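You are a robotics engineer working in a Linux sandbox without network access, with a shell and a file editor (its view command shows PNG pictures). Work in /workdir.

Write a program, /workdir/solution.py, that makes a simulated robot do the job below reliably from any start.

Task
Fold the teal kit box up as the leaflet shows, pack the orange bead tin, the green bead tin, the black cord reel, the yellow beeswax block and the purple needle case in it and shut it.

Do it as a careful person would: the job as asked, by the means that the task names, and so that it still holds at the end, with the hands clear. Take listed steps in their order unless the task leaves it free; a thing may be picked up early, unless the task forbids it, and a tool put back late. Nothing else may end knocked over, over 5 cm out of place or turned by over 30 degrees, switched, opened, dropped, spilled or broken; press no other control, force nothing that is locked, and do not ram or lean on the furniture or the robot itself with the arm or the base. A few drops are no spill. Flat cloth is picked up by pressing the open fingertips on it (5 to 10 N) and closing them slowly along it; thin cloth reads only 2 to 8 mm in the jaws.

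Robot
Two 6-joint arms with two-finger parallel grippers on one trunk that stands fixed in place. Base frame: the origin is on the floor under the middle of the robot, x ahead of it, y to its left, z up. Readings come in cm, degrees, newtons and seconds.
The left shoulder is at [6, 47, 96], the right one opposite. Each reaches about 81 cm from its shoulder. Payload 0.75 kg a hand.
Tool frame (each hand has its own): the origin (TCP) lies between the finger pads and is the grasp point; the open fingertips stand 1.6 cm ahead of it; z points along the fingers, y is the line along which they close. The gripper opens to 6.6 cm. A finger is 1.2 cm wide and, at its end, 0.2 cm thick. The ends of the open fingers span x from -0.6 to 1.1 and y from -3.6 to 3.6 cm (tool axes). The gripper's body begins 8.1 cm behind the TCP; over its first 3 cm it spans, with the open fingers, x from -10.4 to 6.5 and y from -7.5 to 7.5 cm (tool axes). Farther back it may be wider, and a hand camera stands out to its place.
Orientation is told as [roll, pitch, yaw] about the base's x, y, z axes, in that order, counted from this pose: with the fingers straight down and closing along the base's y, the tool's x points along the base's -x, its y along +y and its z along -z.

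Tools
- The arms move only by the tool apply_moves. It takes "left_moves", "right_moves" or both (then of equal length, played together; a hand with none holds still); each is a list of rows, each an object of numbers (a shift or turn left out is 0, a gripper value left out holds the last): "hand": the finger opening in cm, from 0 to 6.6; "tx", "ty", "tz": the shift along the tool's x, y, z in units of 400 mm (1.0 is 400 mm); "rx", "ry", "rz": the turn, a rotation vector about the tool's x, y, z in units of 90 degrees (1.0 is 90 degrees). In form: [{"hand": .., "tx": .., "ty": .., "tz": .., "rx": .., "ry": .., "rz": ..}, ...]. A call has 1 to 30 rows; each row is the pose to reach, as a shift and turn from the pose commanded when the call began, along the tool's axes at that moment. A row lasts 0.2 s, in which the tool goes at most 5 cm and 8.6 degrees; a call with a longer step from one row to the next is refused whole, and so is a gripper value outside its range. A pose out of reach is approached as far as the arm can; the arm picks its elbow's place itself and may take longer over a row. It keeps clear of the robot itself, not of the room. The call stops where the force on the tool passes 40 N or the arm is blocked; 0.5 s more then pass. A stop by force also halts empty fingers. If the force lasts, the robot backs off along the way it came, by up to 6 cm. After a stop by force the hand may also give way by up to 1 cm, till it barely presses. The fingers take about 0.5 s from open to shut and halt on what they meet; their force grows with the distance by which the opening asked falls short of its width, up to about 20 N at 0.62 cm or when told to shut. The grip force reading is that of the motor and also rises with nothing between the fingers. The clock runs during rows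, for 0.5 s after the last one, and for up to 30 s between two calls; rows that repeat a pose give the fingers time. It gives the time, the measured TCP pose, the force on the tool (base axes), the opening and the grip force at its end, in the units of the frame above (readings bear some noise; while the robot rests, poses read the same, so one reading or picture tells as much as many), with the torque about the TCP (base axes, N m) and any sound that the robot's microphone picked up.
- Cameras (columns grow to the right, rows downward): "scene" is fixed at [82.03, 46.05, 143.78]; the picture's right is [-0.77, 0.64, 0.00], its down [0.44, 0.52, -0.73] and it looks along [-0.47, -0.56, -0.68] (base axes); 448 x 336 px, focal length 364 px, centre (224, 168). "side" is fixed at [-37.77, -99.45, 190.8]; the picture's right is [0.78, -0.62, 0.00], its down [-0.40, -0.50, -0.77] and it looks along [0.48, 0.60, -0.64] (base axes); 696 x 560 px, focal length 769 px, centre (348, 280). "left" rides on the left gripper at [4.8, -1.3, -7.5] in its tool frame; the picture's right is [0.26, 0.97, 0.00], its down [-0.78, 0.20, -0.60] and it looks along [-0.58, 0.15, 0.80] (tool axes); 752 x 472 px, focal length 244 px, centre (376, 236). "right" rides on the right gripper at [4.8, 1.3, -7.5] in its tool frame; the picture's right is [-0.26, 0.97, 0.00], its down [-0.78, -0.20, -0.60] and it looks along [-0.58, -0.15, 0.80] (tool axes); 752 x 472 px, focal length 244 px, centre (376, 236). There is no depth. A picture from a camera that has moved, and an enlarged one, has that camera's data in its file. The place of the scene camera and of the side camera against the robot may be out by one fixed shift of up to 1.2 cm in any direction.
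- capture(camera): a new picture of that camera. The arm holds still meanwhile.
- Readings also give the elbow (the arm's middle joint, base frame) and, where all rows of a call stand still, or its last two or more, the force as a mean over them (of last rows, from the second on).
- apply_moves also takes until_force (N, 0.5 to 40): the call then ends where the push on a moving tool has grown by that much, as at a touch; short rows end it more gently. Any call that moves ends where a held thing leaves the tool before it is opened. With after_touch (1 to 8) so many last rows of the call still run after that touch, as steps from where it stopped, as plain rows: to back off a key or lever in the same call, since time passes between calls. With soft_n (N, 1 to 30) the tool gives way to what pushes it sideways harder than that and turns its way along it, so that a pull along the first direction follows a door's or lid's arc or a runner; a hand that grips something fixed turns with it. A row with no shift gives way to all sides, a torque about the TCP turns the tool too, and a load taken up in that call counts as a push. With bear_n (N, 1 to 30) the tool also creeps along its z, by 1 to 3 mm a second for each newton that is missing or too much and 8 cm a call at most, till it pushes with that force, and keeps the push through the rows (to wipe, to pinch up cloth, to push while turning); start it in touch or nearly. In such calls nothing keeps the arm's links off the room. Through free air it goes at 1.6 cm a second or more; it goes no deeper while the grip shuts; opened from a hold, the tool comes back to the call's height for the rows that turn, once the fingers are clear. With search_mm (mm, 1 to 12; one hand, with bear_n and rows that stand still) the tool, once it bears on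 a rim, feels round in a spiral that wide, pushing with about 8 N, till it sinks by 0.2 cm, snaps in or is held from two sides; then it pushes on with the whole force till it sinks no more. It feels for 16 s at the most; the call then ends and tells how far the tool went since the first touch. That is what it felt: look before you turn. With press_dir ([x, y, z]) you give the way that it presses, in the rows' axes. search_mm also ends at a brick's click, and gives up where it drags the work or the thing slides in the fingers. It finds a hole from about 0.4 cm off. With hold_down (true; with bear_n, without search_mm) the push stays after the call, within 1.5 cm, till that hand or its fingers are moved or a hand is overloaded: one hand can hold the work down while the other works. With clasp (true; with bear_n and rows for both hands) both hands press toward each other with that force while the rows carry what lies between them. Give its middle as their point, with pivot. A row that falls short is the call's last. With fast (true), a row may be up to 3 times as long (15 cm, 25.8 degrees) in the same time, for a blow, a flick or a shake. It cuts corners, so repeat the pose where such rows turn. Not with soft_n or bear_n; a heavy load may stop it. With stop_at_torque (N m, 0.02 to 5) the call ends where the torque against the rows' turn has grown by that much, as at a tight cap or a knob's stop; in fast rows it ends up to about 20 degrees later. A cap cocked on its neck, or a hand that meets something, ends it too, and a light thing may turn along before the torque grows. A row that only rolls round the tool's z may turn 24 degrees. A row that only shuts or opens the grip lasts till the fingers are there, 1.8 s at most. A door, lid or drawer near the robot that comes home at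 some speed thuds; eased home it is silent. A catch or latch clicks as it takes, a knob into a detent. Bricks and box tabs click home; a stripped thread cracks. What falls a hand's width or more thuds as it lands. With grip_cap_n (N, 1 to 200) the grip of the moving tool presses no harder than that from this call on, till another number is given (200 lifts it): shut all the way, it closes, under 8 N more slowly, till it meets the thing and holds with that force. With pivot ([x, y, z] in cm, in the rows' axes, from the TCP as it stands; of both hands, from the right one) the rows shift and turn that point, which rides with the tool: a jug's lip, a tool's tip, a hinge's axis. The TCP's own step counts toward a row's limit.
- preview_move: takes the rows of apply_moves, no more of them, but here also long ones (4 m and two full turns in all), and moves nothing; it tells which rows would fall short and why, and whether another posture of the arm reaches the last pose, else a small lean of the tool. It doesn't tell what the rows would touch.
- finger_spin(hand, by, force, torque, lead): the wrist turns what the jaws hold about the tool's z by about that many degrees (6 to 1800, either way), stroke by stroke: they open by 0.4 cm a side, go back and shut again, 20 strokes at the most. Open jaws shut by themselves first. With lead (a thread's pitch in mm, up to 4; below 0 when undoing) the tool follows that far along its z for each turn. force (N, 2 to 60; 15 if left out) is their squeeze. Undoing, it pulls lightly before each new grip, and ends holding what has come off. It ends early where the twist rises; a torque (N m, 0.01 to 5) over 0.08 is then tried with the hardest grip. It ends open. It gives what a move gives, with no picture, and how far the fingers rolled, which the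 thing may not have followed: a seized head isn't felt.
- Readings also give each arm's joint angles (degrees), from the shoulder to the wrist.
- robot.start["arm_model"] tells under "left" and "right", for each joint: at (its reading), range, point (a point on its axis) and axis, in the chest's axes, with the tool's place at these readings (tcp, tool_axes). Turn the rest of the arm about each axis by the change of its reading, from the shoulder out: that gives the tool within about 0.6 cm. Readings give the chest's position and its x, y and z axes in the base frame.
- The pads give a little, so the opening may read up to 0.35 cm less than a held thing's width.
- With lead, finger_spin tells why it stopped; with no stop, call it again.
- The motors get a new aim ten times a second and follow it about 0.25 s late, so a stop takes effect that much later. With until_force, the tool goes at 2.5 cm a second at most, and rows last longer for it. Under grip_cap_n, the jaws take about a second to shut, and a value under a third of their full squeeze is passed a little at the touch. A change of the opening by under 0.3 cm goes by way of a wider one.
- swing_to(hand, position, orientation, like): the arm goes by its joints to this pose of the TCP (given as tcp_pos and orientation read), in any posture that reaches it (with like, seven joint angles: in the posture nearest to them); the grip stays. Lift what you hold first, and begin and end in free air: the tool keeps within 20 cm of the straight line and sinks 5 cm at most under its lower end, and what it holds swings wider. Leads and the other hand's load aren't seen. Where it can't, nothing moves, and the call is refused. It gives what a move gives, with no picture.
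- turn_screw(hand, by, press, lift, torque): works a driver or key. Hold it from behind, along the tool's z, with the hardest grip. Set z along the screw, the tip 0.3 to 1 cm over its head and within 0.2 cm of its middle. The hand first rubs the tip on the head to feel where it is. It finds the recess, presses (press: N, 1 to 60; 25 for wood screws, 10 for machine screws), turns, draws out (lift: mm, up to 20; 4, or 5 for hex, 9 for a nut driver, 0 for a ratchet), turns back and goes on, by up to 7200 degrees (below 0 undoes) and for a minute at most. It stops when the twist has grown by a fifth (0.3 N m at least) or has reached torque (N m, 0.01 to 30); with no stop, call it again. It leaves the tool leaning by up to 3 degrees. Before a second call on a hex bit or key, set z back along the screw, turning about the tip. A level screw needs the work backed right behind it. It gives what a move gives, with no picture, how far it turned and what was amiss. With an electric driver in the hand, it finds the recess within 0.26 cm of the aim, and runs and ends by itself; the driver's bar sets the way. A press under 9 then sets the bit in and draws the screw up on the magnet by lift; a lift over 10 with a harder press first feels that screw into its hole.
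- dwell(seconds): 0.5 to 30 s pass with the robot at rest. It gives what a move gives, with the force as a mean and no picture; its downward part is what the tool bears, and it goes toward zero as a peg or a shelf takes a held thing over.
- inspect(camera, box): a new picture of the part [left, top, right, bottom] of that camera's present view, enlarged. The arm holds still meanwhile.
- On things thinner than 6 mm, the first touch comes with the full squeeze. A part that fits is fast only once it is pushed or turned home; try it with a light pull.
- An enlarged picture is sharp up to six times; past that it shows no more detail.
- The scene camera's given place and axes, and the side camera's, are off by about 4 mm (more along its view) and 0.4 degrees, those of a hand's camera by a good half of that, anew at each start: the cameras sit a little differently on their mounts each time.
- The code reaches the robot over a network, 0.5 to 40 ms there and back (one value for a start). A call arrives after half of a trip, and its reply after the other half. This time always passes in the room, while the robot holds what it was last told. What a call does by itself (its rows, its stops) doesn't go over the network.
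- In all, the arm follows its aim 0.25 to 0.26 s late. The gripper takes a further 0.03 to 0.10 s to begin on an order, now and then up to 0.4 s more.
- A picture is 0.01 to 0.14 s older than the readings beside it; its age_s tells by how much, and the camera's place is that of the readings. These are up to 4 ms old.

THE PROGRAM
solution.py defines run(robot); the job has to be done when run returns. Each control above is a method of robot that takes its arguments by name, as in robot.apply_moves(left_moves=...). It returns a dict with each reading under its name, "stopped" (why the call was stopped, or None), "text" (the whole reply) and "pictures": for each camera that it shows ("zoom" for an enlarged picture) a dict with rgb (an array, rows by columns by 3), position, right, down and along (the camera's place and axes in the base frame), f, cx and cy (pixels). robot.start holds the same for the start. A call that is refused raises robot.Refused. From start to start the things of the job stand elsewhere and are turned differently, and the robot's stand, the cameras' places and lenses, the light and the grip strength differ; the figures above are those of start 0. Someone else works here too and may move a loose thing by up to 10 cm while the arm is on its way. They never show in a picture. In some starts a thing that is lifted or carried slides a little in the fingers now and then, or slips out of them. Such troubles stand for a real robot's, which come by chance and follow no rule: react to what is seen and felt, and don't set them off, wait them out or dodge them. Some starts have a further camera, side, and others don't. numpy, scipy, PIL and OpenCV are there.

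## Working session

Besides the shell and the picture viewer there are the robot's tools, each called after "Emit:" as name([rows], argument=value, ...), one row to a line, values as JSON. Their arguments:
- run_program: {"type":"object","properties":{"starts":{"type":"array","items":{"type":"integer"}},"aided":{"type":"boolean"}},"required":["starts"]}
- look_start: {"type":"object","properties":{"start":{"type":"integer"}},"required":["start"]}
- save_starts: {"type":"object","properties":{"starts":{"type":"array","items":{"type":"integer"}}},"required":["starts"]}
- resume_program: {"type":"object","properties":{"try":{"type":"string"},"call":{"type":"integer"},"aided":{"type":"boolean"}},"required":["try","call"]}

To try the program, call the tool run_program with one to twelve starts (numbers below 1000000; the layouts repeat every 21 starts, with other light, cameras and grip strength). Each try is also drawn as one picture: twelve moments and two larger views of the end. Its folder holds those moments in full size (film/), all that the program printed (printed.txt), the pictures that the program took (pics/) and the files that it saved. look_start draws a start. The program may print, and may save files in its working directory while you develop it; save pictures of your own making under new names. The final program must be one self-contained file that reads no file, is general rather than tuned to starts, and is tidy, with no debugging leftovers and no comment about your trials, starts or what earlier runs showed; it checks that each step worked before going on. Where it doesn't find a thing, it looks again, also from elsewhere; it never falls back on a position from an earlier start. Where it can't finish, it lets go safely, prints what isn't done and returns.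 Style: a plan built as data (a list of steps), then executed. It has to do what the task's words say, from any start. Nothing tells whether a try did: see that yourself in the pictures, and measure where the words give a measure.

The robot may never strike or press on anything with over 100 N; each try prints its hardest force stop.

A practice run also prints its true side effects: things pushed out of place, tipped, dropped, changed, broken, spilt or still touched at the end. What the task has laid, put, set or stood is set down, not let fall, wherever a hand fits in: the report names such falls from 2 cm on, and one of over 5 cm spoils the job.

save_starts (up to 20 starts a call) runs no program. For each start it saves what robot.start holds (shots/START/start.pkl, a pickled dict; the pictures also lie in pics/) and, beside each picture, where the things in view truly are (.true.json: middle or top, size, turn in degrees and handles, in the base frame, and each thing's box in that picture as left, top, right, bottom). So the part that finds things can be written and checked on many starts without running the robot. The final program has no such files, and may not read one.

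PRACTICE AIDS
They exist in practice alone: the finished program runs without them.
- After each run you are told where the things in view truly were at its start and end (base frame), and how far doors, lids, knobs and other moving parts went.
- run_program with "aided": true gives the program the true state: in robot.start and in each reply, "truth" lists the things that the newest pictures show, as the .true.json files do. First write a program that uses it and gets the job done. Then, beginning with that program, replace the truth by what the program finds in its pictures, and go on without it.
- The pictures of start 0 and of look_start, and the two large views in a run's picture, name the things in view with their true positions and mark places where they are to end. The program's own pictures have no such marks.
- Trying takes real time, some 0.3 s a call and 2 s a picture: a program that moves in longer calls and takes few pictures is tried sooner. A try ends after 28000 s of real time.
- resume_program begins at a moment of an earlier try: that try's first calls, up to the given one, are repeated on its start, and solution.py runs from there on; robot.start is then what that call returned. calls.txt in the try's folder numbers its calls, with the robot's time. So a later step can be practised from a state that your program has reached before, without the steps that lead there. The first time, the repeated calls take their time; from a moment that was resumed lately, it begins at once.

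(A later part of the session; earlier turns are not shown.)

```bash
cd /workdir && cat src/c_room.py
```

```text
# ---------------------------------------------------------------- seeing the table and the things

class Thing(NamedTuple):
    """Its hue and vividness are the angle and length of its tint; the slot is its place in the box."""
    name: str
    length: float
    width: float
    height: float
    hue: tuple
    vivid: tuple
    slot: tuple

    @property
    def radius(self):
        return self.length / 2 if self.length == self.width else np.hypot(self.length, self.width) / 2


THINGS = [Thing('yellow beeswax block', 4.0, 2.8, 1.8, (-79, 12), (0.45, 3), (-3.7, -2.0, 0)),
          Thing('purple needle case', 5.8, 2.0, 1.7, (66, 20), (0.25, 3), (3.0, -2.0, 0)),
          Thing('orange bead tin', 3.7, 3.7, 2.0, (-22, 20), (0.3, 3), (-4.1, 2.2, 90)),
          Thing('green bead tin', 3.7, 3.7, 2.0, (-153, 14), (0.3, 3), (4.1, 2.2, 90)),
          Thing('black cord reel', 3.0, 3.0, 2.2, (-50, 15), (0.13, 0.4), (0, 2.5, 0))]


def grid_points(corner, shape, cell, height):
    xs, ys = np.mgrid[:shape[0], :shape[1]] * cell
    return np.dstack([xs + corner[0], ys + corner[1], np.full(shape, TABLE + height)])


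class TopView:
    """Pictures merged into one from straight above, in colours relative to the bare table's."""

    def __init__(self, views, points, bare):
        layers = [np.full(points.shape, np.nan)]
        for view in views:
            table = view.colours(bare[None])[0]
            if np.isfinite(table[:, 0]).sum() > 15:
                layers.append(np.log(view.colours(points) / np.nanmedian(table, 0)))
        count = np.isfinite(layers).sum(0)
        logs = np.nan_to_num(np.take_along_axis(np.sort(layers, 0), count[None] // 2, 0)[0])
        tint = logs[..., 0] - logs[..., 1] + 1j * (logs[..., 2] - logs[..., 1])
        self.points, self.seen = points, count[..., 0] > 0
        self.hue, self.vivid, self.light = np.degrees(np.angle(tint)), abs(tint), logs.max(2)
        self.teal = (abs(wrap(self.hue - 168)) < 16) & (self.vivid > 0.1)
        self.odd = (self.vivid > 0.11) | (self.light < -0.7)

    def like(self, thing):
        in_range = (self.vivid > thing.vivid[0]) & (self.vivid < thing.vivid[1]) & (self.light > -0.9)
        return np.exp(-0.5 * (wrap(self.hue - thing.hue[0]) / thing.hue[1]) ** 2) * in_range


def disc(outer, inner=-1.0):
    size = int(outer)
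    distance = np.hypot(*np.mgrid[-size:size + 1, -size:size + 1])
    kernel = (distance <= outer) & (distance > inner)
    return kernel / kernel.sum()


def spot_thing(thing, top, allowed):
    """Where a patch of the thing's colour and size stands alone, if anywhere."""
    cell = top.points[1, 0, 0] - top.points[0, 0, 0]
    like, ring = top.like(thing), disc((thing.radius + 1.3) / cell, (thing.radius + 0.5) / cell)
    score = cv2.filter2D(like, -1, disc(thing.width * 0.42 / cell))
    score = allowed * (score - cv2.filter2D(like + 0.7 * (top.odd & ~top.teal), -1, ring))
    if score.max() < 0.22:
        return None
    best = ndimage.label(score > 0.85 * score.max())[0]
    return top.points[best == best.flat[score.argmax()]].mean(0)[:2]


def measure_thing(thing, view, near, bare):
    """A thing's middle and the direction of its length, from its outline in a close picture."""
    top = TopView([view], grid_points(near - 6, (120, 120), 0.1, thing.height / 2), bare)
    distance = norm(top.points[..., :2] - near, axis=2)
    solid = ndimage.binary_fill_holes(top.odd & ~top.teal & (distance < thing.radius + 1.5))
    labels = ndimage.label(ndimage.binary_opening(solid, disc(4) > 0))[0]
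    votes = np.bincount(labels.ravel(), (distance < thing.width / 2).ravel())[1:]
    if not votes.any():
        return None
    blob = labels == votes.argmax() + 1
    middle, sides, angle = cv2.minAreaRect(top.points[blob][:, :2].astype(np.float32))
    fits = all(-0.6 < seen - true < 2.0 for seen, true in zip(sorted(sides), (thing.width, thing.length)))
    if not fits or not top.seen[ndimage.binary_dilation(blob, iterations=2)].all():
        return None
    if max(THINGS, key=lambda other: top.like(other)[blob].sum()) is not thing:
        return None
    return np.array([*middle, angle + 90 * (sides[1] > sides[0])])


# ---------------------------------------------------------------- the room

def block(xs, ys, zs):
    return [(x, y, z) for x in xs for y in ys for z in zs]


HAND_BODY = np.array(block((-2.7, 1.9), (-7.6, 7.6), (-7.1, -9.9)) + block((6.6,), (-3.3, 3.3), (-6.8,))
                     + block((-11.9,), (-2.7, 2.7), (-9.2, -13.6)) + block((-4.3, 2.5), (0,), (-16, -23)))
WHOLE_HAND = np.concatenate([HAND_BODY, block((0,), (-3.4, 0, 3.4), (TIP, -1)) + block((0,), (-5.5, 0, 5.5), (-4, -7))
                             + block((-9, -6, 4), (-2.7, 2.7), (-8,))])
TABLE_EDGE, PLATFORM_EDGE, PLATFORM_TOP, MAST_FRONT = 24.5, 20.3, 83.3, 13.0
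LEAFLET_SLOPE, CLUTTER_HEIGHT = 0.3, 9.0
MAP_CORNER, MAP_CELL, MAP_SHAPE = np.array([10.0, -40.0]), 0.25, (300, 440)
MAP_POINTS = grid_points(MAP_CORNER, MAP_SHAPE, MAP_CELL, 0)


def lookup(image, points):
    cells = ((points[..., :2] - MAP_CORNER) / MAP_CELL + 0.5).astype(int)
    return image[np.clip(cells[..., 0], 0, MAP_SHAPE[0] - 1), np.clip(cells[..., 1], 0, MAP_SHAPE[1] - 1)]


def distance_to(points, others):
    return KDTree(others[:, :2]).query(points[..., :2])[0]


class Room:
    """What stands in the way of the hands and of the box."""

    def __init__(self):
        self.to_clutter, self.far_edge = np.full(MAP_SHAPE, 50.0), np.full(MAP_SHAPE, 63.0)
        self.table = None

    def chart(self, views, box):
        """Maps the bare table and whatever large stands on it behind the box and to its left."""
        x, y = MAP_POINTS[..., 0], MAP_POINTS[..., 1]
        to_box = distance_to(MAP_POINTS, box.points(FACES))
        top = TopView(views, MAP_POINTS, MAP_POINTS[(to_box > 2.5) & (to_box < 5.5) & (x > 25)][::9])
        white = (top.vivid > 0.06) & (abs(top.hue - 105) < 50) & (x > 60)
        odd = (top.odd | white | ~top.seen) & (to_box > 1.8)
        labels = ndimage.label(ndimage.binary_closing(odd & ((x > 63) | (x > 28) & (y > 22)), iterations=2))[0]
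        clutter = (np.bincount(labels.ravel()) * MAP_CELL ** 2 > 45)[labels] & (labels > 0)
        self.to_clutter = ndimage.distance_transform_edt(~clutter) * MAP_CELL
        edge = np.where(clutter & (x > 60), x, 76).min(0)
        self.far_edge = np.tile(ndimage.minimum_filter1d(edge, int(10 / MAP_CELL)), (MAP_SHAPE[0], 1))
        self.table = MAP_POINTS[~odd & (x > 25) & (x < 62) & (y > -24) & (self.to_clutter > 2)][::23]

    def bare(self, box):
        """Points of the table that the box doesn't cover."""
        return self.table[distance_to(self.table, box.points(FACES)) > 4]

    def leeway(self, side, tcp, rot):
        """How much room (about in cm) the arm has to spare in these poses, and its joint angles."""
        q, stretch = inverse(side, tcp, rot)
        body = tcp[..., None, :] + HAND_BODY @ np.swapaxes(rot, -1, -2)
        x, height = body[..., 0], body[..., 2] - TABLE
        room = np.minimum.reduce([np.maximum(x - PLATFORM_EDGE, body[..., 2] - PLATFORM_TOP), x - MAST_FRONT,
                                  lookup(self.far_edge, body) + LEAFLET_SLOPE * height - x,
                                  np.maximum(lookup(self.to_clutter, body) - 1, height - CLUTTER_HEIGHT)]).min(-1)
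        joints = np.degrees(np.minimum(q - JOINT_LOW, JOINT_HIGH - q)).min(-1) / 5
        on_top = np.maximum(tcp[..., 0] - TABLE_EDGE, tcp[..., 2] - TABLE - 3)
        return np.minimum.reduce([room, joints, on_top, 58.8 - stretch, stretch - 25]), q

    def leeway_at(self, side, ways, places):
        """The least leeway along waypoints that belong to something at the origin, at each place of it."""
        axes, origins = turn(places[:, 2:] * UP), places * [1, 1, 0]
        least, joints = np.full(len(places), 9.0), np.full((len(places), 6), np.nan)
        for way in ways:
            i = np.flatnonzero(least > -2)
            if len(i):
                room, q = self.leeway(side, origins[i] + axes[i] @ way.tcp, axes[i] @ way.rot)
                least[i] = np.minimum(least[i], np.where((abs(q - joints[i]) > 2.6).any(1), -9, room))
                joints[i] = q
        return least

    def clearance(self, side, tcps, rots, box, floor=3.0):
        """The leeway in each pose of a way through free air, over the table's things and the box."""
        room, q = self.leeway(side, tcps, rots)
        hand = tcps[:, None] + WHOLE_HAND @ np.swapaxes(rots, -1, -2)
        room = np.minimum(room, hand[..., 2].min(1) - TABLE - floor)
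        if box:
            room = np.minimum(room, KDTree(box.points(FACES)).query(hand)[0].min(1) - 1.2)
        return np.where(abs(np.diff(q, axis=0, prepend=q[:1])).max(1) > 2.6, -9, room)

    def gap_at(self, box, places):
        """How far the card stays from the clutter and the robot with the box at each place."""
        outline = box.moved(ZERO).points(EDGES[::11])
        points = outline @ np.swapaxes(turn(places[:, 2:] * UP), 1, 2) + (places * [1, 1, 0])[:, None]
        nearest = np.where(outline[:, 2] > TABLE + 2, PLATFORM_EDGE + 1, MAST_FRONT + 1)
        return np.minimum(lookup(self.to_clutter, points), points[..., 0] - nearest).min(1)


# ---------------------------------------------------------------- looking

BEST_PIXEL = np.array([376.0, 120.0])
HAND_PICTURE = np.array([752, 472])


def clear_of_fingers(side, local):
    """Which points, given in a hand camera's axes, that camera can see."""
    clear = np.zeros(HAND_PICTURE[::-1], np.uint8)
    clear[8:-8, 8:-8] = 1
    cv2.fillPoly(clear, [np.int32(o * HAND_LENS[0] + HAND_LENS[1]) for o in finger_outlines(side)], 0)
    pixels = HAND_LENS[1] + HAND_LENS[0] * local[..., :2] / np.maximum(local[..., 2:], 0.1)
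    pixels = np.clip(pixels, 0, HAND_PICTURE - 1).astype(int)
    return clear[pixels[..., 1], pixels[..., 0]] > 0


def zoom_box(arm, points):
    """The part of a hand camera's picture that just holds these points."""
    way = arm.where(ZERO)
    local = (points - way.point - way.rot @ arm.mount[0]) @ way.rot @ arm.mount[1]
    pixels = np.clip(HAND_LENS[1] + HAND_LENS[0] * local[:, :2] / np.maximum(local[:, 2:], 0.1), 0, HAND_PICTURE)
    half = HAND_PICTURE * np.clip(((np.ptp(pixels, axis=0) + 50) / HAND_PICTURE).max(), 0.35, 0.99) / 2
    middle = np.clip((pixels.min(0) + pixels.max(0)) / 2, half, HAND_PICTURE - half)
    return [int(value) for value in (*(middle - half), *(middle + half))]


class Lookouts:
    """Poses from which a hand's camera is aimed at one of some spots, with room to spare."""

    def __init__(self, arm, room, box, spots, distances, slants):
        self.arm = arm
        ray = arm.mount[1] @ [*(BEST_PIXEL - HAND_LENS[1]) / HAND_LENS[0], 1]
        upright = aim_tool(-UP, Y) @ aim_tool(ray, Y).T
        tilts = turn([slant * level(way) for slant in slants for way in range(0, 360, 45 if slant else 360)])
        rots = (tilts[:, None] @ turn(np.arange(0, 360, 30)[:, None] * UP) @ upright).reshape(-1, 3, 3)
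        sights = rots @ ray / norm(ray)
        eyes = np.concatenate([spot - distance * sights for spot in spots for distance in distances])
        rots, sights = (np.concatenate([a] * len(spots) * len(distances)) for a in (rots, sights))
        tcps = eyes - rots @ arm.mount[0]
        spare, joints = room.leeway(arm.side, tcps, rots)
        hand = tcps[:, None] + WHOLE_HAND @ np.swapaxes(rots, -1, -2)
        good = (spare > 2) & (hand[..., 2].min(1) > TABLE + 9)
        if box:
            good &= KDTree(box.points(FACES)).query(hand)[0].min(1) > 4
        if not good.any():
            raise Trouble(f'the {arm.side} hand has no place to look from')
        self.eyes, self.rots, self.sights, self.tcps, self.joints = (a[good] for a in (eyes, rots, sights, tcps, joints))

    def sees(self, points):
        """Which of the points each pose has in view."""
        return clear_of_fingers(self.arm.side, (points - self.eyes[:, None]) @ (self.rots @ self.arm.mount[1]))

    @property
    def effort(self):
        return abs(self.joints - self.arm.joints).max(1)

    def way(self, i):
        return Way(self.tcps[i], self.rots[i], ZERO)
```

```bash
cd /workdir && cat src/d_tasks.py
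```

```text
# ---------------------------------------------------------------- the tasks

class Section:
    """The upright plane across a crease; a spot in it is (outward from the crease, above the table).

    At a positive tilt the hand leans inward and its outer finger is the higher one.
    `flip` is 1 or -1 and tells which way round the hand is turned.
    """

    def __init__(self, box, at, out, flip):
        self.origin, self.out, self.flip = box.at(*at), box.axes @ [*out, 0], flip

    def middle(self, spot, tilt, grip=None, press=0, offset=0):
        rot = turn(np.cross(self.out, UP) * tilt) @ aim_tool(-UP, -self.out * self.flip)
        return Way(self.origin + self.out * spot[0] + UP * spot[1], rot, TIPS + Y * self.flip * offset, grip, -UP * press)

    def inner(self, spot, tilt, width, press=0):
        return self.middle(spot, tilt, width, press, width / 2)

    def outer(self, spot, tilt, width, press=0):
        return self.middle(spot, tilt, width, press, -width / 2)

    def tips(self, arm):
        """Where the inner and the outer fingertip really are."""
        points = [arm.where(TIPS + Y * self.flip * side * arm.width / 2).point for side in (1, -1)]
        return (np.array(points) - self.origin) @ np.column_stack([self.out, UP])


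def along_card(*links, face=CARD / 2):
    """The spot on the card's outer face at the end of (length, angle) links from a crease."""
    spot, direction = np.array([0, CARD / 2]), 0
    for length, angle in links:
        direction += angle
        spot = spot + length * heading(direction)
    return spot + face * heading(direction - 90)


def sprung_back(peak):
    """The angle at which a crease comes to rest after it was bent this far."""
    return 0.58 * (peak - 13)


class Task:
    """Something to be done to the box, attempted until `done` holds for what the cameras show.

    `course` gives, for each arm, the waypoints that decide where the box has to stand,
    and `outcome` the angles that the creases should have afterwards.
    """
    choices, outcome, tries = (1, -1), {}, 4

    def course(self, box, choice):
        return {}


class Fold(Task):
    """Turns a panel up and well past its goal, so that it springs back to it.

    That takes up to three goes: cracking the flat crease, turning the panel over in a pinch,
    and pressing it down farther than a pinching hand can lean.
    """
    tries, SPAN, STEEP, PINCHED = 10, 6.3, 42, 132

    def __init__(self, name, creases, at, out, length, peak, least):
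        self.name, self.creases, self.at, self.out, self.length = name, creases, at, out, length
        self.peak, self.least, self.dwell = peak, least, 0
        self.outcome = dict(zip(creases, np.array([0.75, 0.25] if creases[1:] else [1]) * sprung_back(peak)))

    def angle(self, box):
        return sum(box[name] for name in self.creases)

    def done(self, job):
        return self.angle(job.box) >= self.least

    def course(self, box, flip):
        section, length, pinched = Section(box, self.at, self.out, flip), self.length, min(self.peak, self.PINCHED)
        return {'left': [section.outer((length + 1, 8), -4, self.SPAN), section.outer((length + 1, 0.3), -22, 4),
                         section.outer((length + 0.5, 0), -4, self.SPAN), section.inner((length - self.SPAN, CARD), self.STEEP, 5.6),
                         section.outer(along_card((length - 1.6, pinched)), pinched - 90, 0.3),
                         *[section.inner((-4.8, CARD), self.STEEP, 2.5)] * (self.peak > pinched)]}

    def attempt(self, job, flip):
        section, angle = Section(job.box, self.at, self.out, flip), self.angle(job.box)
        if angle < 17:
            self.crack(job, section, angle)
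            return {name: 25 * (name == self.creases[0]) for name in self.creases}
        if angle < 55 or self.peak <= self.PINCHED:
            peak = self.turn_over(job, section, angle)
        else:
            peak = self.press_over(job, section, angle)
        if peak == self.peak:
            self.least, self.dwell = self.least - 2, min(30, self.dwell + 10)
        return {name: rest * sprung_back(peak) / sprung_back(self.peak) for name, rest in self.outcome.items()}

    def crack(self, job, section, angle):
        """The inner finger holds the card down; the outer one bears on the edge and levers it up."""
        arm, span = job.left, self.SPAN
        edge = along_card((self.length, angle))[0]
        reach, tilt = edge + 0.6, -2.4
        job.travel(arm, section.outer((reach, 8), -4.5, span))
        arm.move(section.outer((reach, 1), -4.5, span))
        arm.move(section.outer((reach, 0.15), -4.5, span), step=0.4, hold=1)
        arm.bear(section.outer((reach, 0), -4.5, span), press=2, hold=2)
        for nudge in (1.2, 0.5, 0.5, 0.5):
            if section.tips(arm)[1, 0] < edge:
                break
            arm.bear(*[section.outer((reach - nudge * t, 0), -4.5, span) for t in (0.3, 0.6, 1)], press=2, hold=2)
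            reach -= nudge
        pin = (reach - span, CARD)
        arm.bear(section.outer((reach, 0), -3.4, span), section.inner(pin, tilt, span), press=10, hold=1)
        for steepest in (14, self.STEEP) if angle < 6 else (self.STEEP,):
            for _ in range(3):
                arm.bear(section.inner(pin, tilt, span), press=20, hold=3)
                step = np.diff(section.tips(arm)[:, 1])[0] + CARD - 0.02
                job.note('level', step, section.tips(arm))
                if abs(step) < 0.05:
                    break
                tilt -= np.clip(np.degrees(step / span), -1, 1)
            arm.bear(section.inner(pin, tilt, span).opened(0), press=20, hold=3, grip_cap_n=12)
            job.note('shut', section.tips(arm))
            behind = span - self.length
            arm.bear(*[section.inner((pin[0], CARD + 0.2 * sin(max(t, 0))), t,
                                     behind * cos(t) + np.sqrt(self.length ** 2 - (behind * sin(t)) ** 2)).opened(0)
                       for t in (*(tilt + np.arange(0.7, 3, 0.7)), *np.arange(2, steepest + 2.5, 2.5))], press=20, hold=4)
            job.note('tilt', section.tips(arm))
            pin = (section.tips(arm)[0, 0], CARD)
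            if steepest < self.STEEP:
                arm.bear(section.inner(pin, steepest, WIDE), section.inner(pin, tilt + 1, WIDE), press=20, hold=1)
                span = WIDE
        arm.bear(*[section.inner(pin, self.STEEP, width) for width in np.linspace(arm.width, WIDE, 4)], press=8, hold=1)
        arm.rise(9)

    def turn_over(self, job, section, angle):
        """Scoops up the raised edge, pinches the panel, turns it and eases it back."""
        arm, edge, peak = job.left, along_card((self.length, angle)), min(self.peak, self.PINCHED)
        first = np.clip(angle + 35, 68, 90)
        low, tilt = max(0.3, edge[1] - 1.9 * sin(first)), first - 90
        hold_at = self.length - (edge[1] - low) / sin(first)
        scoop = (edge[0] - (edge[1] - low) / np.tan(np.radians(first - 5)) - 0.2, low)

        def pinched(at_angle, press=3.0):
            return section.outer(along_card((hold_at, at_angle)), at_angle - 90, 0.3, press).opened(0)

        job.travel(arm, section.outer(edge + (1.5, 6), tilt, 4))
        arm.move(section.outer((edge[0] + 1.2, edge[1] + 3), tilt, 4), section.outer((edge[0] + 1, low + 1.2), tilt, 4))
        arm.move(section.outer((edge[0] + 0.6, low), tilt, 4), section.outer(scoop, tilt, 4), step=0.4, hold=1)
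        job.note('scoop', section.tips(arm))
        arm.move(*[section.outer(scoop, tilt, width) for width in (3.1, 2.2, 1.4)],
                 section.outer(np.add(scoop, (0, 0.2)), tilt, 1).opened(0), hold=1, grip_cap_n=200)
        job.note('grip', section.tips(arm))
        arm.move(*[pinched(a) for a in np.linspace(first, peak, 9)], hold=1)
        job.note('turned', section.tips(arm))
        if self.dwell and peak == self.peak:
            arm.wait(self.dwell)
        arm.move(*[pinched(a, 1) for a in np.linspace(peak, sprung_back(peak) + 8, 8)])
        arm.move(pinched(sprung_back(peak) + 8, 0).opened(4.5), hold=1)
        arm.rise(9)
        return peak

    def press_over(self, job, section, angle):
        """The inner finger holds the card down far behind the crease; the outer one closes on the panel."""
        arm, edge = job.left, along_card((self.length, angle))
        pin = (max(edge[0] + 0.3 - WIDE, -5), CARD)
        angles = np.linspace(angle, self.peak, 80)
        edges = np.array([along_card((self.length, a)) for a in angles]) - pin
        up_pad = np.interp(angles, [angle, angle + 30], [edges[0, 1], 1.2])
        tilts = np.minimum(self.STEEP, bearing(edges.T) - np.degrees(np.arcsin(up_pad / norm(edges, axis=1))))
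        by_pad = np.sum(edges.T * (heading(tilts) - 0.087 * heading(tilts + 90)), 0)
        by_tip = np.sum(edges.T * heading(angles - 90), 0) / np.maximum(0.5, cos(angles - 90 - tilts))
        widths = np.where(angles > tilts + 85, np.maximum(by_pad, by_tip), by_pad)
        rows = np.cumsum(np.maximum(abs(np.gradient(tilts)) / 2.5, abs(np.gradient(widths)) / 0.2))
        picks, narrowest = np.searchsorted(rows, np.arange(rows[-1], 0, -1)[::-1]), widths[-1] - 0.3
        grips = narrowest + np.floor(np.maximum(0, widths - 0.7 - narrowest) / 0.32) * 0.32

        above = section.outer((edge[0] + 0.6, 8), 0, WIDE)
        job.travel(arm, above)
        arm.move(above, section.outer((edge[0] + 0.6, 1.5), 0, WIDE))
        arm.move(section.inner((pin[0], 0.45), 0, WIDE), step=0.5, hold=1)
        arm.bear(section.inner(pin, 0, WIDE), press=18, hold=3)
        arm.bear(section.inner(pin, 0, widths[0]).opened(grips[0]), press=18, hold=1, grip_cap_n=18)
        job.note('shut', section.tips(arm))
        arm.bear(*[section.inner((pin[0], CARD + 0.2 * sin(tilts[i])), tilts[i], widths[i]).opened(grips[i]) for i in picks],
                 press=18, hold=4)
        job.note('stroke', widths[-1], section.tips(arm))
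        if self.dwell:
            arm.wait(self.dwell)
        pin = (section.tips(arm)[0, 0], CARD)
        arm.bear(*[section.inner(pin, tilts[-1], width) for width in np.arange(WIDE, arm.width, -0.9)[::-1]],
                 section.inner(pin, 12, WIDE), press=14, hold=1)
        arm.rise(9)
        return self.peak


class Ear(Task):
    """One fingertip stands on the base like a compass's point; the other sweeps the ear in."""
    PIVOT = (1.7, -4.0)
    SWEEP = densify([(136, 6.6, -16, 9), (105, 6.6, -16, 9), (80, 6.6, 3, 10), (76, 6.2, 6, 10), (66, 5.0, 13, 9),
                     (56, 3.7, 16, 9), (43, 2.0, 18, 8), (27, 0.6, 20, -4)], (5.1, 0.48, 5, 4.1))

    def __init__(self, side, end, least, dwell):
        self.name, self.least, self.dwell = f'{side} {end} ear', least, dwell
        self.corner = np.array([-1 if side == 'left' else 1, -1 if end == 'front' else 1])
        self.outcome = {self.name: least + 3}

    def done(self, job):
        return job.box[self.name] >= self.least

    def ways(self, box, flip):
        inward, onward = box.axes @ X * -self.corner[0], box.axes @ Y * self.corner[1]
        pivot = box.at(*self.corner * (8.65, 6.1)) + inward * self.PIVOT[0] + onward * self.PIVOT[1]
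        ways = []
        for angle, width, lean, tilt in self.SWEEP:
            out, ahead = inward * cos(angle) + onward * sin(angle), inward * sin(angle) - onward * cos(angle)
            rot = turn(np.cross(out, UP) * tilt) @ turn(np.cross(UP, ahead) * lean) @ aim_tool(-UP, -out * flip)
            ways.append(Way(pivot + UP * (0.3 + 0.6 * abs(sin(lean))), rot, TIPS + Y * flip * width / 2, width))
        return ways

    def course(self, box, flip):
        ways = self.ways(box, flip)
        return {'left': [ways[0].shifted(UP * 8), *ways[::6], ways[-1]]}

    def attempt(self, job, flip):
        arm, ways = job.left, self.ways(job.box, flip)
        begin = 0 if job.box[self.name] < 15 else min(10, int(job.box[self.name] / 9))
        job.travel(arm, ways[begin].shifted(UP * 8))
        arm.move(ways[begin].shifted(UP * 1.5))
        arm.move(ways[begin], step=0.6, hold=1)
        arm.bear(ways[begin], press=20, hold=3)
        job.note('down', arm.where(ways[begin].tip).point - ways[begin].point)
        arm.bear(*ways[begin + 1:], press=20, hold=2)
        job.note('swept')
        if self.dwell:
            arm.wait(self.dwell)
        arm.bear(*ways[:14:-1], press=14)
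        arm.rise(9)
        self.dwell = min(30, self.dwell + 12)
        return self.outcome


class SteadiedTask(Task):
    """Work for the left hand at a crease, while the right hand holds the box down from the other end."""

    def hold(self, box):
        along = box.axes @ [0, sin(self.SLANT), -cos(self.SLANT)]
        rot = max((aim_tool(along, box.axes @ X * flip) for flip in (1, -1)), key=lambda rot: rot[2, 0])
        return Way(box.at(*self.HOLD_AT), rot, TIPS - X * 0.6, 3.5)

    def section(self, box, flip):
        return Section(box, self.CREASE, (0, np.sign(self.CREASE[1])), flip)

    def course(self, box, flip):
        hold = self.hold(box)
        return {'right': [hold.shifted(UP * 4 - 3 * hold.rot[:, 2]), hold], 'left': self.left_course(self.section(box, flip))}

    def attempt(self, job, flip):
        hold = self.hold(job.box)
        clear = hold.shifted(UP * 4 - 3 * hold.rot[:, 2])
        job.travel(job.right, clear)
        job.right.settle(hold.shifted(UP * 0.8), within=0.08, tries=4)
        job.right.move(hold.pushing(-UP * self.PRESS), hold=2)
        expected = self.work(job, self.section(job.box, flip))
        job.right.move(hold.shifted(UP * 1.5), clear)
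        return expected or self.outcome


class FrontTask(SteadiedTask):
    CREASE, SLANT, PRESS = (0, -6.4), -35, 20
    CHAIN = ('front wall', 'wall top', 'inner wall')
    LEAN, PUSH_AT = -52, 3.4

    @staticmethod
    def spot(wall, top, inner, at):
        """The spot on the inner wall's outer face at a distance from its crease."""
        return along_card((4.3, wall), (0.65, top), (at, inner))

    def left_course(self, section):
        return [section.outer(spot, self.LEAN, WIDE) for spot in ((9.5, 5.5), (3.2, 1.1), (0, self.PUSH_AT))]

    def push_upright(self, job, section):
        """With the inner wall between the open fingers, the outer one pushes the front wall upright."""
        arm, wall, fingers = job.left, job.box['front wall'], heading(90 + self.LEAN)
        under = along_card((4.3, wall)) - fingers * 0.9 if wall < 38 else along_card((self.PUSH_AT, wall))
        ways = [section.outer(under + shift, self.LEAN, WIDE) for shift in ((1.2, 0) + 6 * fingers, (1.2, 0), (0, 0))]
        job.travel(arm, ways[0], alone=False)
        arm.move(*ways, step=1.2)
        job.note('under', section.tips(arm))
        arm.move(*[section.outer(along_card((self.PUSH_AT, angle)), self.LEAN, WIDE).pushing(-section.out * 6)
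                   for angle in np.linspace(max(wall, 38) + 5, 92, 9)], hold=2)
        job.note('upright', section.tips(arm))
        return ways


class RaiseFront(FrontTask):
    """Lifts the front wall by the inner wall, which stands up from its edge, and then pushes it upright."""
    name, outcome, tries, HOLD_AT = 'front wall', {'front wall': 48}, 6, (0, 3.2, CARD)

    def done(self, job):
        return job.box['front wall'] > 38

    def pinch(self, section, wall, top, total, at=2.4, grip=0):
        return section.outer(self.spot(wall, top, total - wall - top, at), total - 90, 0.3).opened(grip)

    def left_course(self, section):
        return super().left_course(section) + [self.pinch(section, 0, 50, 65), self.pinch(section, 60, 40, 106)]

    def work(self, job, section):
        arm, (wall, top, inner) = job.left, (job.box[name] for name in self.CHAIN)
        if wall > 17:
            ways = self.push_upright(job, section)
            arm.wait(15)
            return arm.move(ways[1].shifted(UP), ways[0].shifted(UP * 2))
        total = wall + top + inner
        job.travel(arm, self.pinch(section, wall, top, total, 8).shifted(UP), alone=False)
        arm.move(*[self.pinch(section, wall, top, total, at, 3.5) for at in (6, 2.4)], hold=1)
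        arm.move(self.pinch(section, wall, top, total), hold=2, grip_cap_n=200)
        job.note('grip', section.tips(arm))
        for poses in (((wall, total, 0), (25, 106, 3)), ((25, 106, 3), (62, 106, 5))):
            arm.move(*[self.pinch(section, w, top, t).pushing(-section.out * push) for w, t, push in densify(poses, (5, 6, 9))], hold=2)
            job.note('lifted', section.tips(arm))
        arm.move(*[self.pinch(section, w, top, t) for w, t in np.linspace((62, 106), (30, 30 + top + inner), 6)])
        arm.move(self.pinch(section, 30, top, 30 + top + inner, grip=4.5), hold=1)
        arm.rise(13)
        return {'front wall': 27}


class RollOver(FrontTask):
    """While the outer finger keeps the front wall upright, the inner one rolls the inner wall over the ears.

    A squeeze then snaps the tabs into their slots.
    """
    name, outcome, HOLD_AT = 'inner wall', {'front wall': 90, 'wall top': 78, 'inner wall': 102}, (0, 8.8, CARD)
    PRESS_AT = 3.3

    def done(self, job):
        return job.box['front wall'] > 80

    def left_course(self, section):
        return super().left_course(section) + [section.outer((0, height), 0, 3) for height in (1.5, 10)]

    def work(self, job, section):
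        arm, top, inner = job.left, job.box['wall top'], job.box['inner wall']
        self.push_upright(job, section)
        face = section.tips(arm)[1, 0]
        for bend in (max(top + inner - 12, 45), 75, 90, 105, 120, 135, 150):
            tip = self.spot(90, min(88, 0.8 * bend), bend - min(88, 0.8 * bend), self.PRESS_AT)
            outer = np.array([CARD / 2, min(self.PUSH_AT, tip[1] - 0.3)])
            way = section.outer(outer + (face - CARD / 2, 0), bearing(outer - tip), norm(outer - tip))
            arm.move(way.pushing(-section.out * 6 - UP * np.interp(bend, [60, 90, 120, 150], [0, 5, 5, 2])), step=0.5, angle=4)
            job.note('roll', bend, section.tips(arm))
        arm.move(section.outer((face, 1.5), -5, 1.9), section.outer((face, 1.6), -6, 1.1))
        for tilt, height in ((-6, 1.7), (-10, 2.1), (-16, 2.4)):
            arm.move(section.middle((face - 0.5, height), tilt, 0), hold=3, grip_cap_n=200)
            job.note('squeeze', section.tips(arm))
            if arm.width < 1.15:
                break
        arm.move(section.middle((face - 0.5, 1.8), 3, 0, 4), section.middle((face - 0.5, 1.7), 0, 0, 7), hold=2)
        job.note('square', section.tips(arm))
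        locked = 0.5 < arm.width < 1.15
        arm.move(section.middle((face - 0.5, 1.8), 0, 4), hold=1)
        arm.rise(12)
        return self.outcome if locked else dict(zip(self.CHAIN, (50, top, inner)))


class BackTask(SteadiedTask):
    CREASE, HOLD_AT, SLANT, PRESS = (-3, 6.4), (5.8, -6.3, 4.45), 54, 12


class RaiseBack(BackTask):
    """Lifts the lid by its flap till the back wall stands upright, and eases it back."""
    name, outcome = 'back wall', {'back wall': 46, 'lid': 3}

    def done(self, job):
        return job.box['back wall'] >= 35

    @staticmethod
    def flap(section, lift, direction, at, grip=None):
        return section.middle(along_card((16.15, lift), (at, direction - lift), face=0), direction - 90, grip)

    def left_course(self, section):
        return [self.flap(section, *pose) for pose in ((0, 58, 8), (0, 58, 1.9), (46, 98, 1.9), (92, 138, 1.9))]

    def work(self, job, section):
        arm, box = job.left, job.box
        lift = bearing(along_card((4.35, box['back wall']), (11.8, box['lid'])))
        direction = max(58, box['back wall'] + box['lid'] + box['flap'])
        job.travel(arm, self.flap(section, lift, direction, 8).shifted(UP * 2), alone=False)
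        arm.move(self.flap(section, lift, direction, 5.5, 3), self.flap(section, lift, direction, 1.9, 3), hold=1)
        arm.move(self.flap(section, lift, direction, 1.9, 0), hold=2)
        job.note('grip', section.tips(arm))
        arm.move(*[self.flap(section, *pose, 1.9) for pose in np.linspace((lift, direction), (92, 138), 20)], hold=10)
        job.note('raised', section.tips(arm))
        arm.move(*[self.flap(section, *pose, 1.9) for pose in np.linspace((92, 138), (48, 101), 10)])
        arm.move(self.flap(section, 48, 101, 1.9, 4), hold=1)
        arm.move(self.flap(section, 48, 101, 8, WIDE))


class Shut(BackTask):
    """Pushes the lid over from behind, bends the flap in ahead of it and presses the lid home."""
    name, outcome = 'lid', {'back wall': 90, 'lid': 90, 'flap': 90}
    # the lid's angle, the flap's, how far from their crease the two fingers bear, the back wall's give
    TUCK = ((44, 50, 2.2, 2.2, 0), (47, 70, 2.2, 2.2, 0), (49, 90, 2.2, 2.2, 0), (51, 106, 2.1, 2.2, 0.2),
            (60, 108, 2.1, 2.5, 0.4), (68, 106, 2.1, 3.0, 0.4), (74, 104, 2.0, 3.3, 0.4))
    # the outer fingertip's spot and the hand's tilt
    HOME = ((-7.8, 6.3, 19), (-7.9, 5.9, 18), (-8.2, 5.5, 10), (-8.5, 5.1, 2), (-8.7, 4.8, -6))

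    def done(self, job):
        return job.box['back wall'] > 80 and job.box['back wall'] + job.box['lid'] > 175

    @staticmethod
    def behind(section, lift, shift=(0, 0)):
        if lift > 90:
            spot = along_card((4.35, 90), (9.6, lift - 90))
        else:
            spot = 16.2 * heading(lift) - (0.05, np.interp(lift, [35, 75], [4, 2.2]))
        return section.outer(spot + shift, np.interp(lift, [100, 130], [0, -24]), 6.4)

    @staticmethod
    def astride(section, lid, flap, on_flap, on_lid, give):
        inner = along_card((4.35, 90), (11.8, lid), (on_flap, flap)) + (give, 0)
        outer = along_card((4.35, 90), (11.8 - on_lid, lid)) + (give, 0)
        return section.middle((inner + outer) / 2, bearing(outer - inner), norm(outer - inner))

    def left_course(self, section):
        return [self.behind(section, 38, (2, 11)), *[self.behind(section, lift) for lift in (38, 90, 130)],
                *[self.astride(section, *pose) for pose in self.TUCK[::3]], section.outer((-8.7, 4.5), -6, 3.6)]

    def work(self, job, section):
        arm, box = job.left, job.box
        lift = min(85, bearing(along_card((4.35, box['back wall']), (11.8, box['lid']))) - 8)
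        job.travel(arm, self.behind(section, lift, (2, 11)), alone=False)
        arm.move(self.behind(section, lift, (2, 0)))
        arm.move(*[self.behind(section, angle) for angle in np.linspace(lift, 130, 24)], hold=1)
        job.note('over', section.tips(arm))
        for pose in self.TUCK:
            arm.settle(self.astride(section, *pose), within=0.2, tries=1)
            job.note('tuck', section.tips(arm))
        width = arm.way.grip
        for reach, height, tilt in self.HOME:
            arm.settle(section.outer((reach, height), tilt, width), within=0.25, tries=1)
            job.note('home', section.tips(arm))
        arm.move(section.outer((-8.7, 4.5), -6, width, 5), hold=2)
        arm.wait(5)
        arm.move(section.outer((-8.7, 5.8), -6, width), hold=1)
        arm.rise(16)


class Pack(Task):
    """Puts a thing in its slot, by way of a nearer spot on the table if need be."""
    tries = 7

    def __init__(self, thing):
        self.thing, self.name = thing, thing.name

    def done(self, job):
        return job.inside(self.thing)

    def attempt(self, job, _):
        x, y, angle = self.thing.slot
        slots = np.array([(*job.box.at(x, y)[:2], job.box.place[2] + angle + half, 0) for half in (0, 180)])
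        if not job.transfer(self.thing, slots, CARD):
            spots = job.free_spots(self.thing, job.box.points(FACES))
            spots[:, 3] += norm(spots[:, :2] - (33, job.box.place[1] - 4), axis=1) / 2
            if not job.transfer(self.thing, spots, 0):
                raise Trouble(f'no hand can take the {self.name}')
        return {}


def side_panel(side):
    sign = -1 if side == 'left' else 1
    return Fold(f'{side} side', [f'{side} side'], (8.65 * sign, 0), (sign, 0), 4.35, 152, 83)


def wing(side):
    sign = -1 if side == 'left' else 1
    return Fold(f'{side} wing', [f'{side} wing'], (8.2 * sign, 18), (sign, 0), 3.55, 152, 83)


def make_plan():
    """The leaflet's steps and the packing; within a step the order is free."""
    sides = ('left', 'right')
    return [
        ('raise the sides', [side_panel(side) for side in sides]),
        ('turn the ears in', [Ear(side, 'front', 72, 0) for side in sides] + [Ear(side, 'back', 82, 12) for side in sides]),
        ('crease the wall top', [Fold('wall top', ['wall top', 'inner wall'], (0, -10.7), (0, -1), 4.8, 132, 58)]),
        ('raise the front wall', [RaiseFront()]),
        ('roll the inner wall over', [RollOver()]),
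        ('turn the wings and the flap in', [wing(side) for side in sides]
         + [Fold('flap', ['flap'], (0, 22.55), (0, 1), 3.6, 110, 48)]),
        ('raise the back wall', [RaiseBack()]),
        *[(f'pack the {thing.name}', [Pack(thing)]) for thing in THINGS],
        ('shut the lid', [Shut()]),
    ]
```

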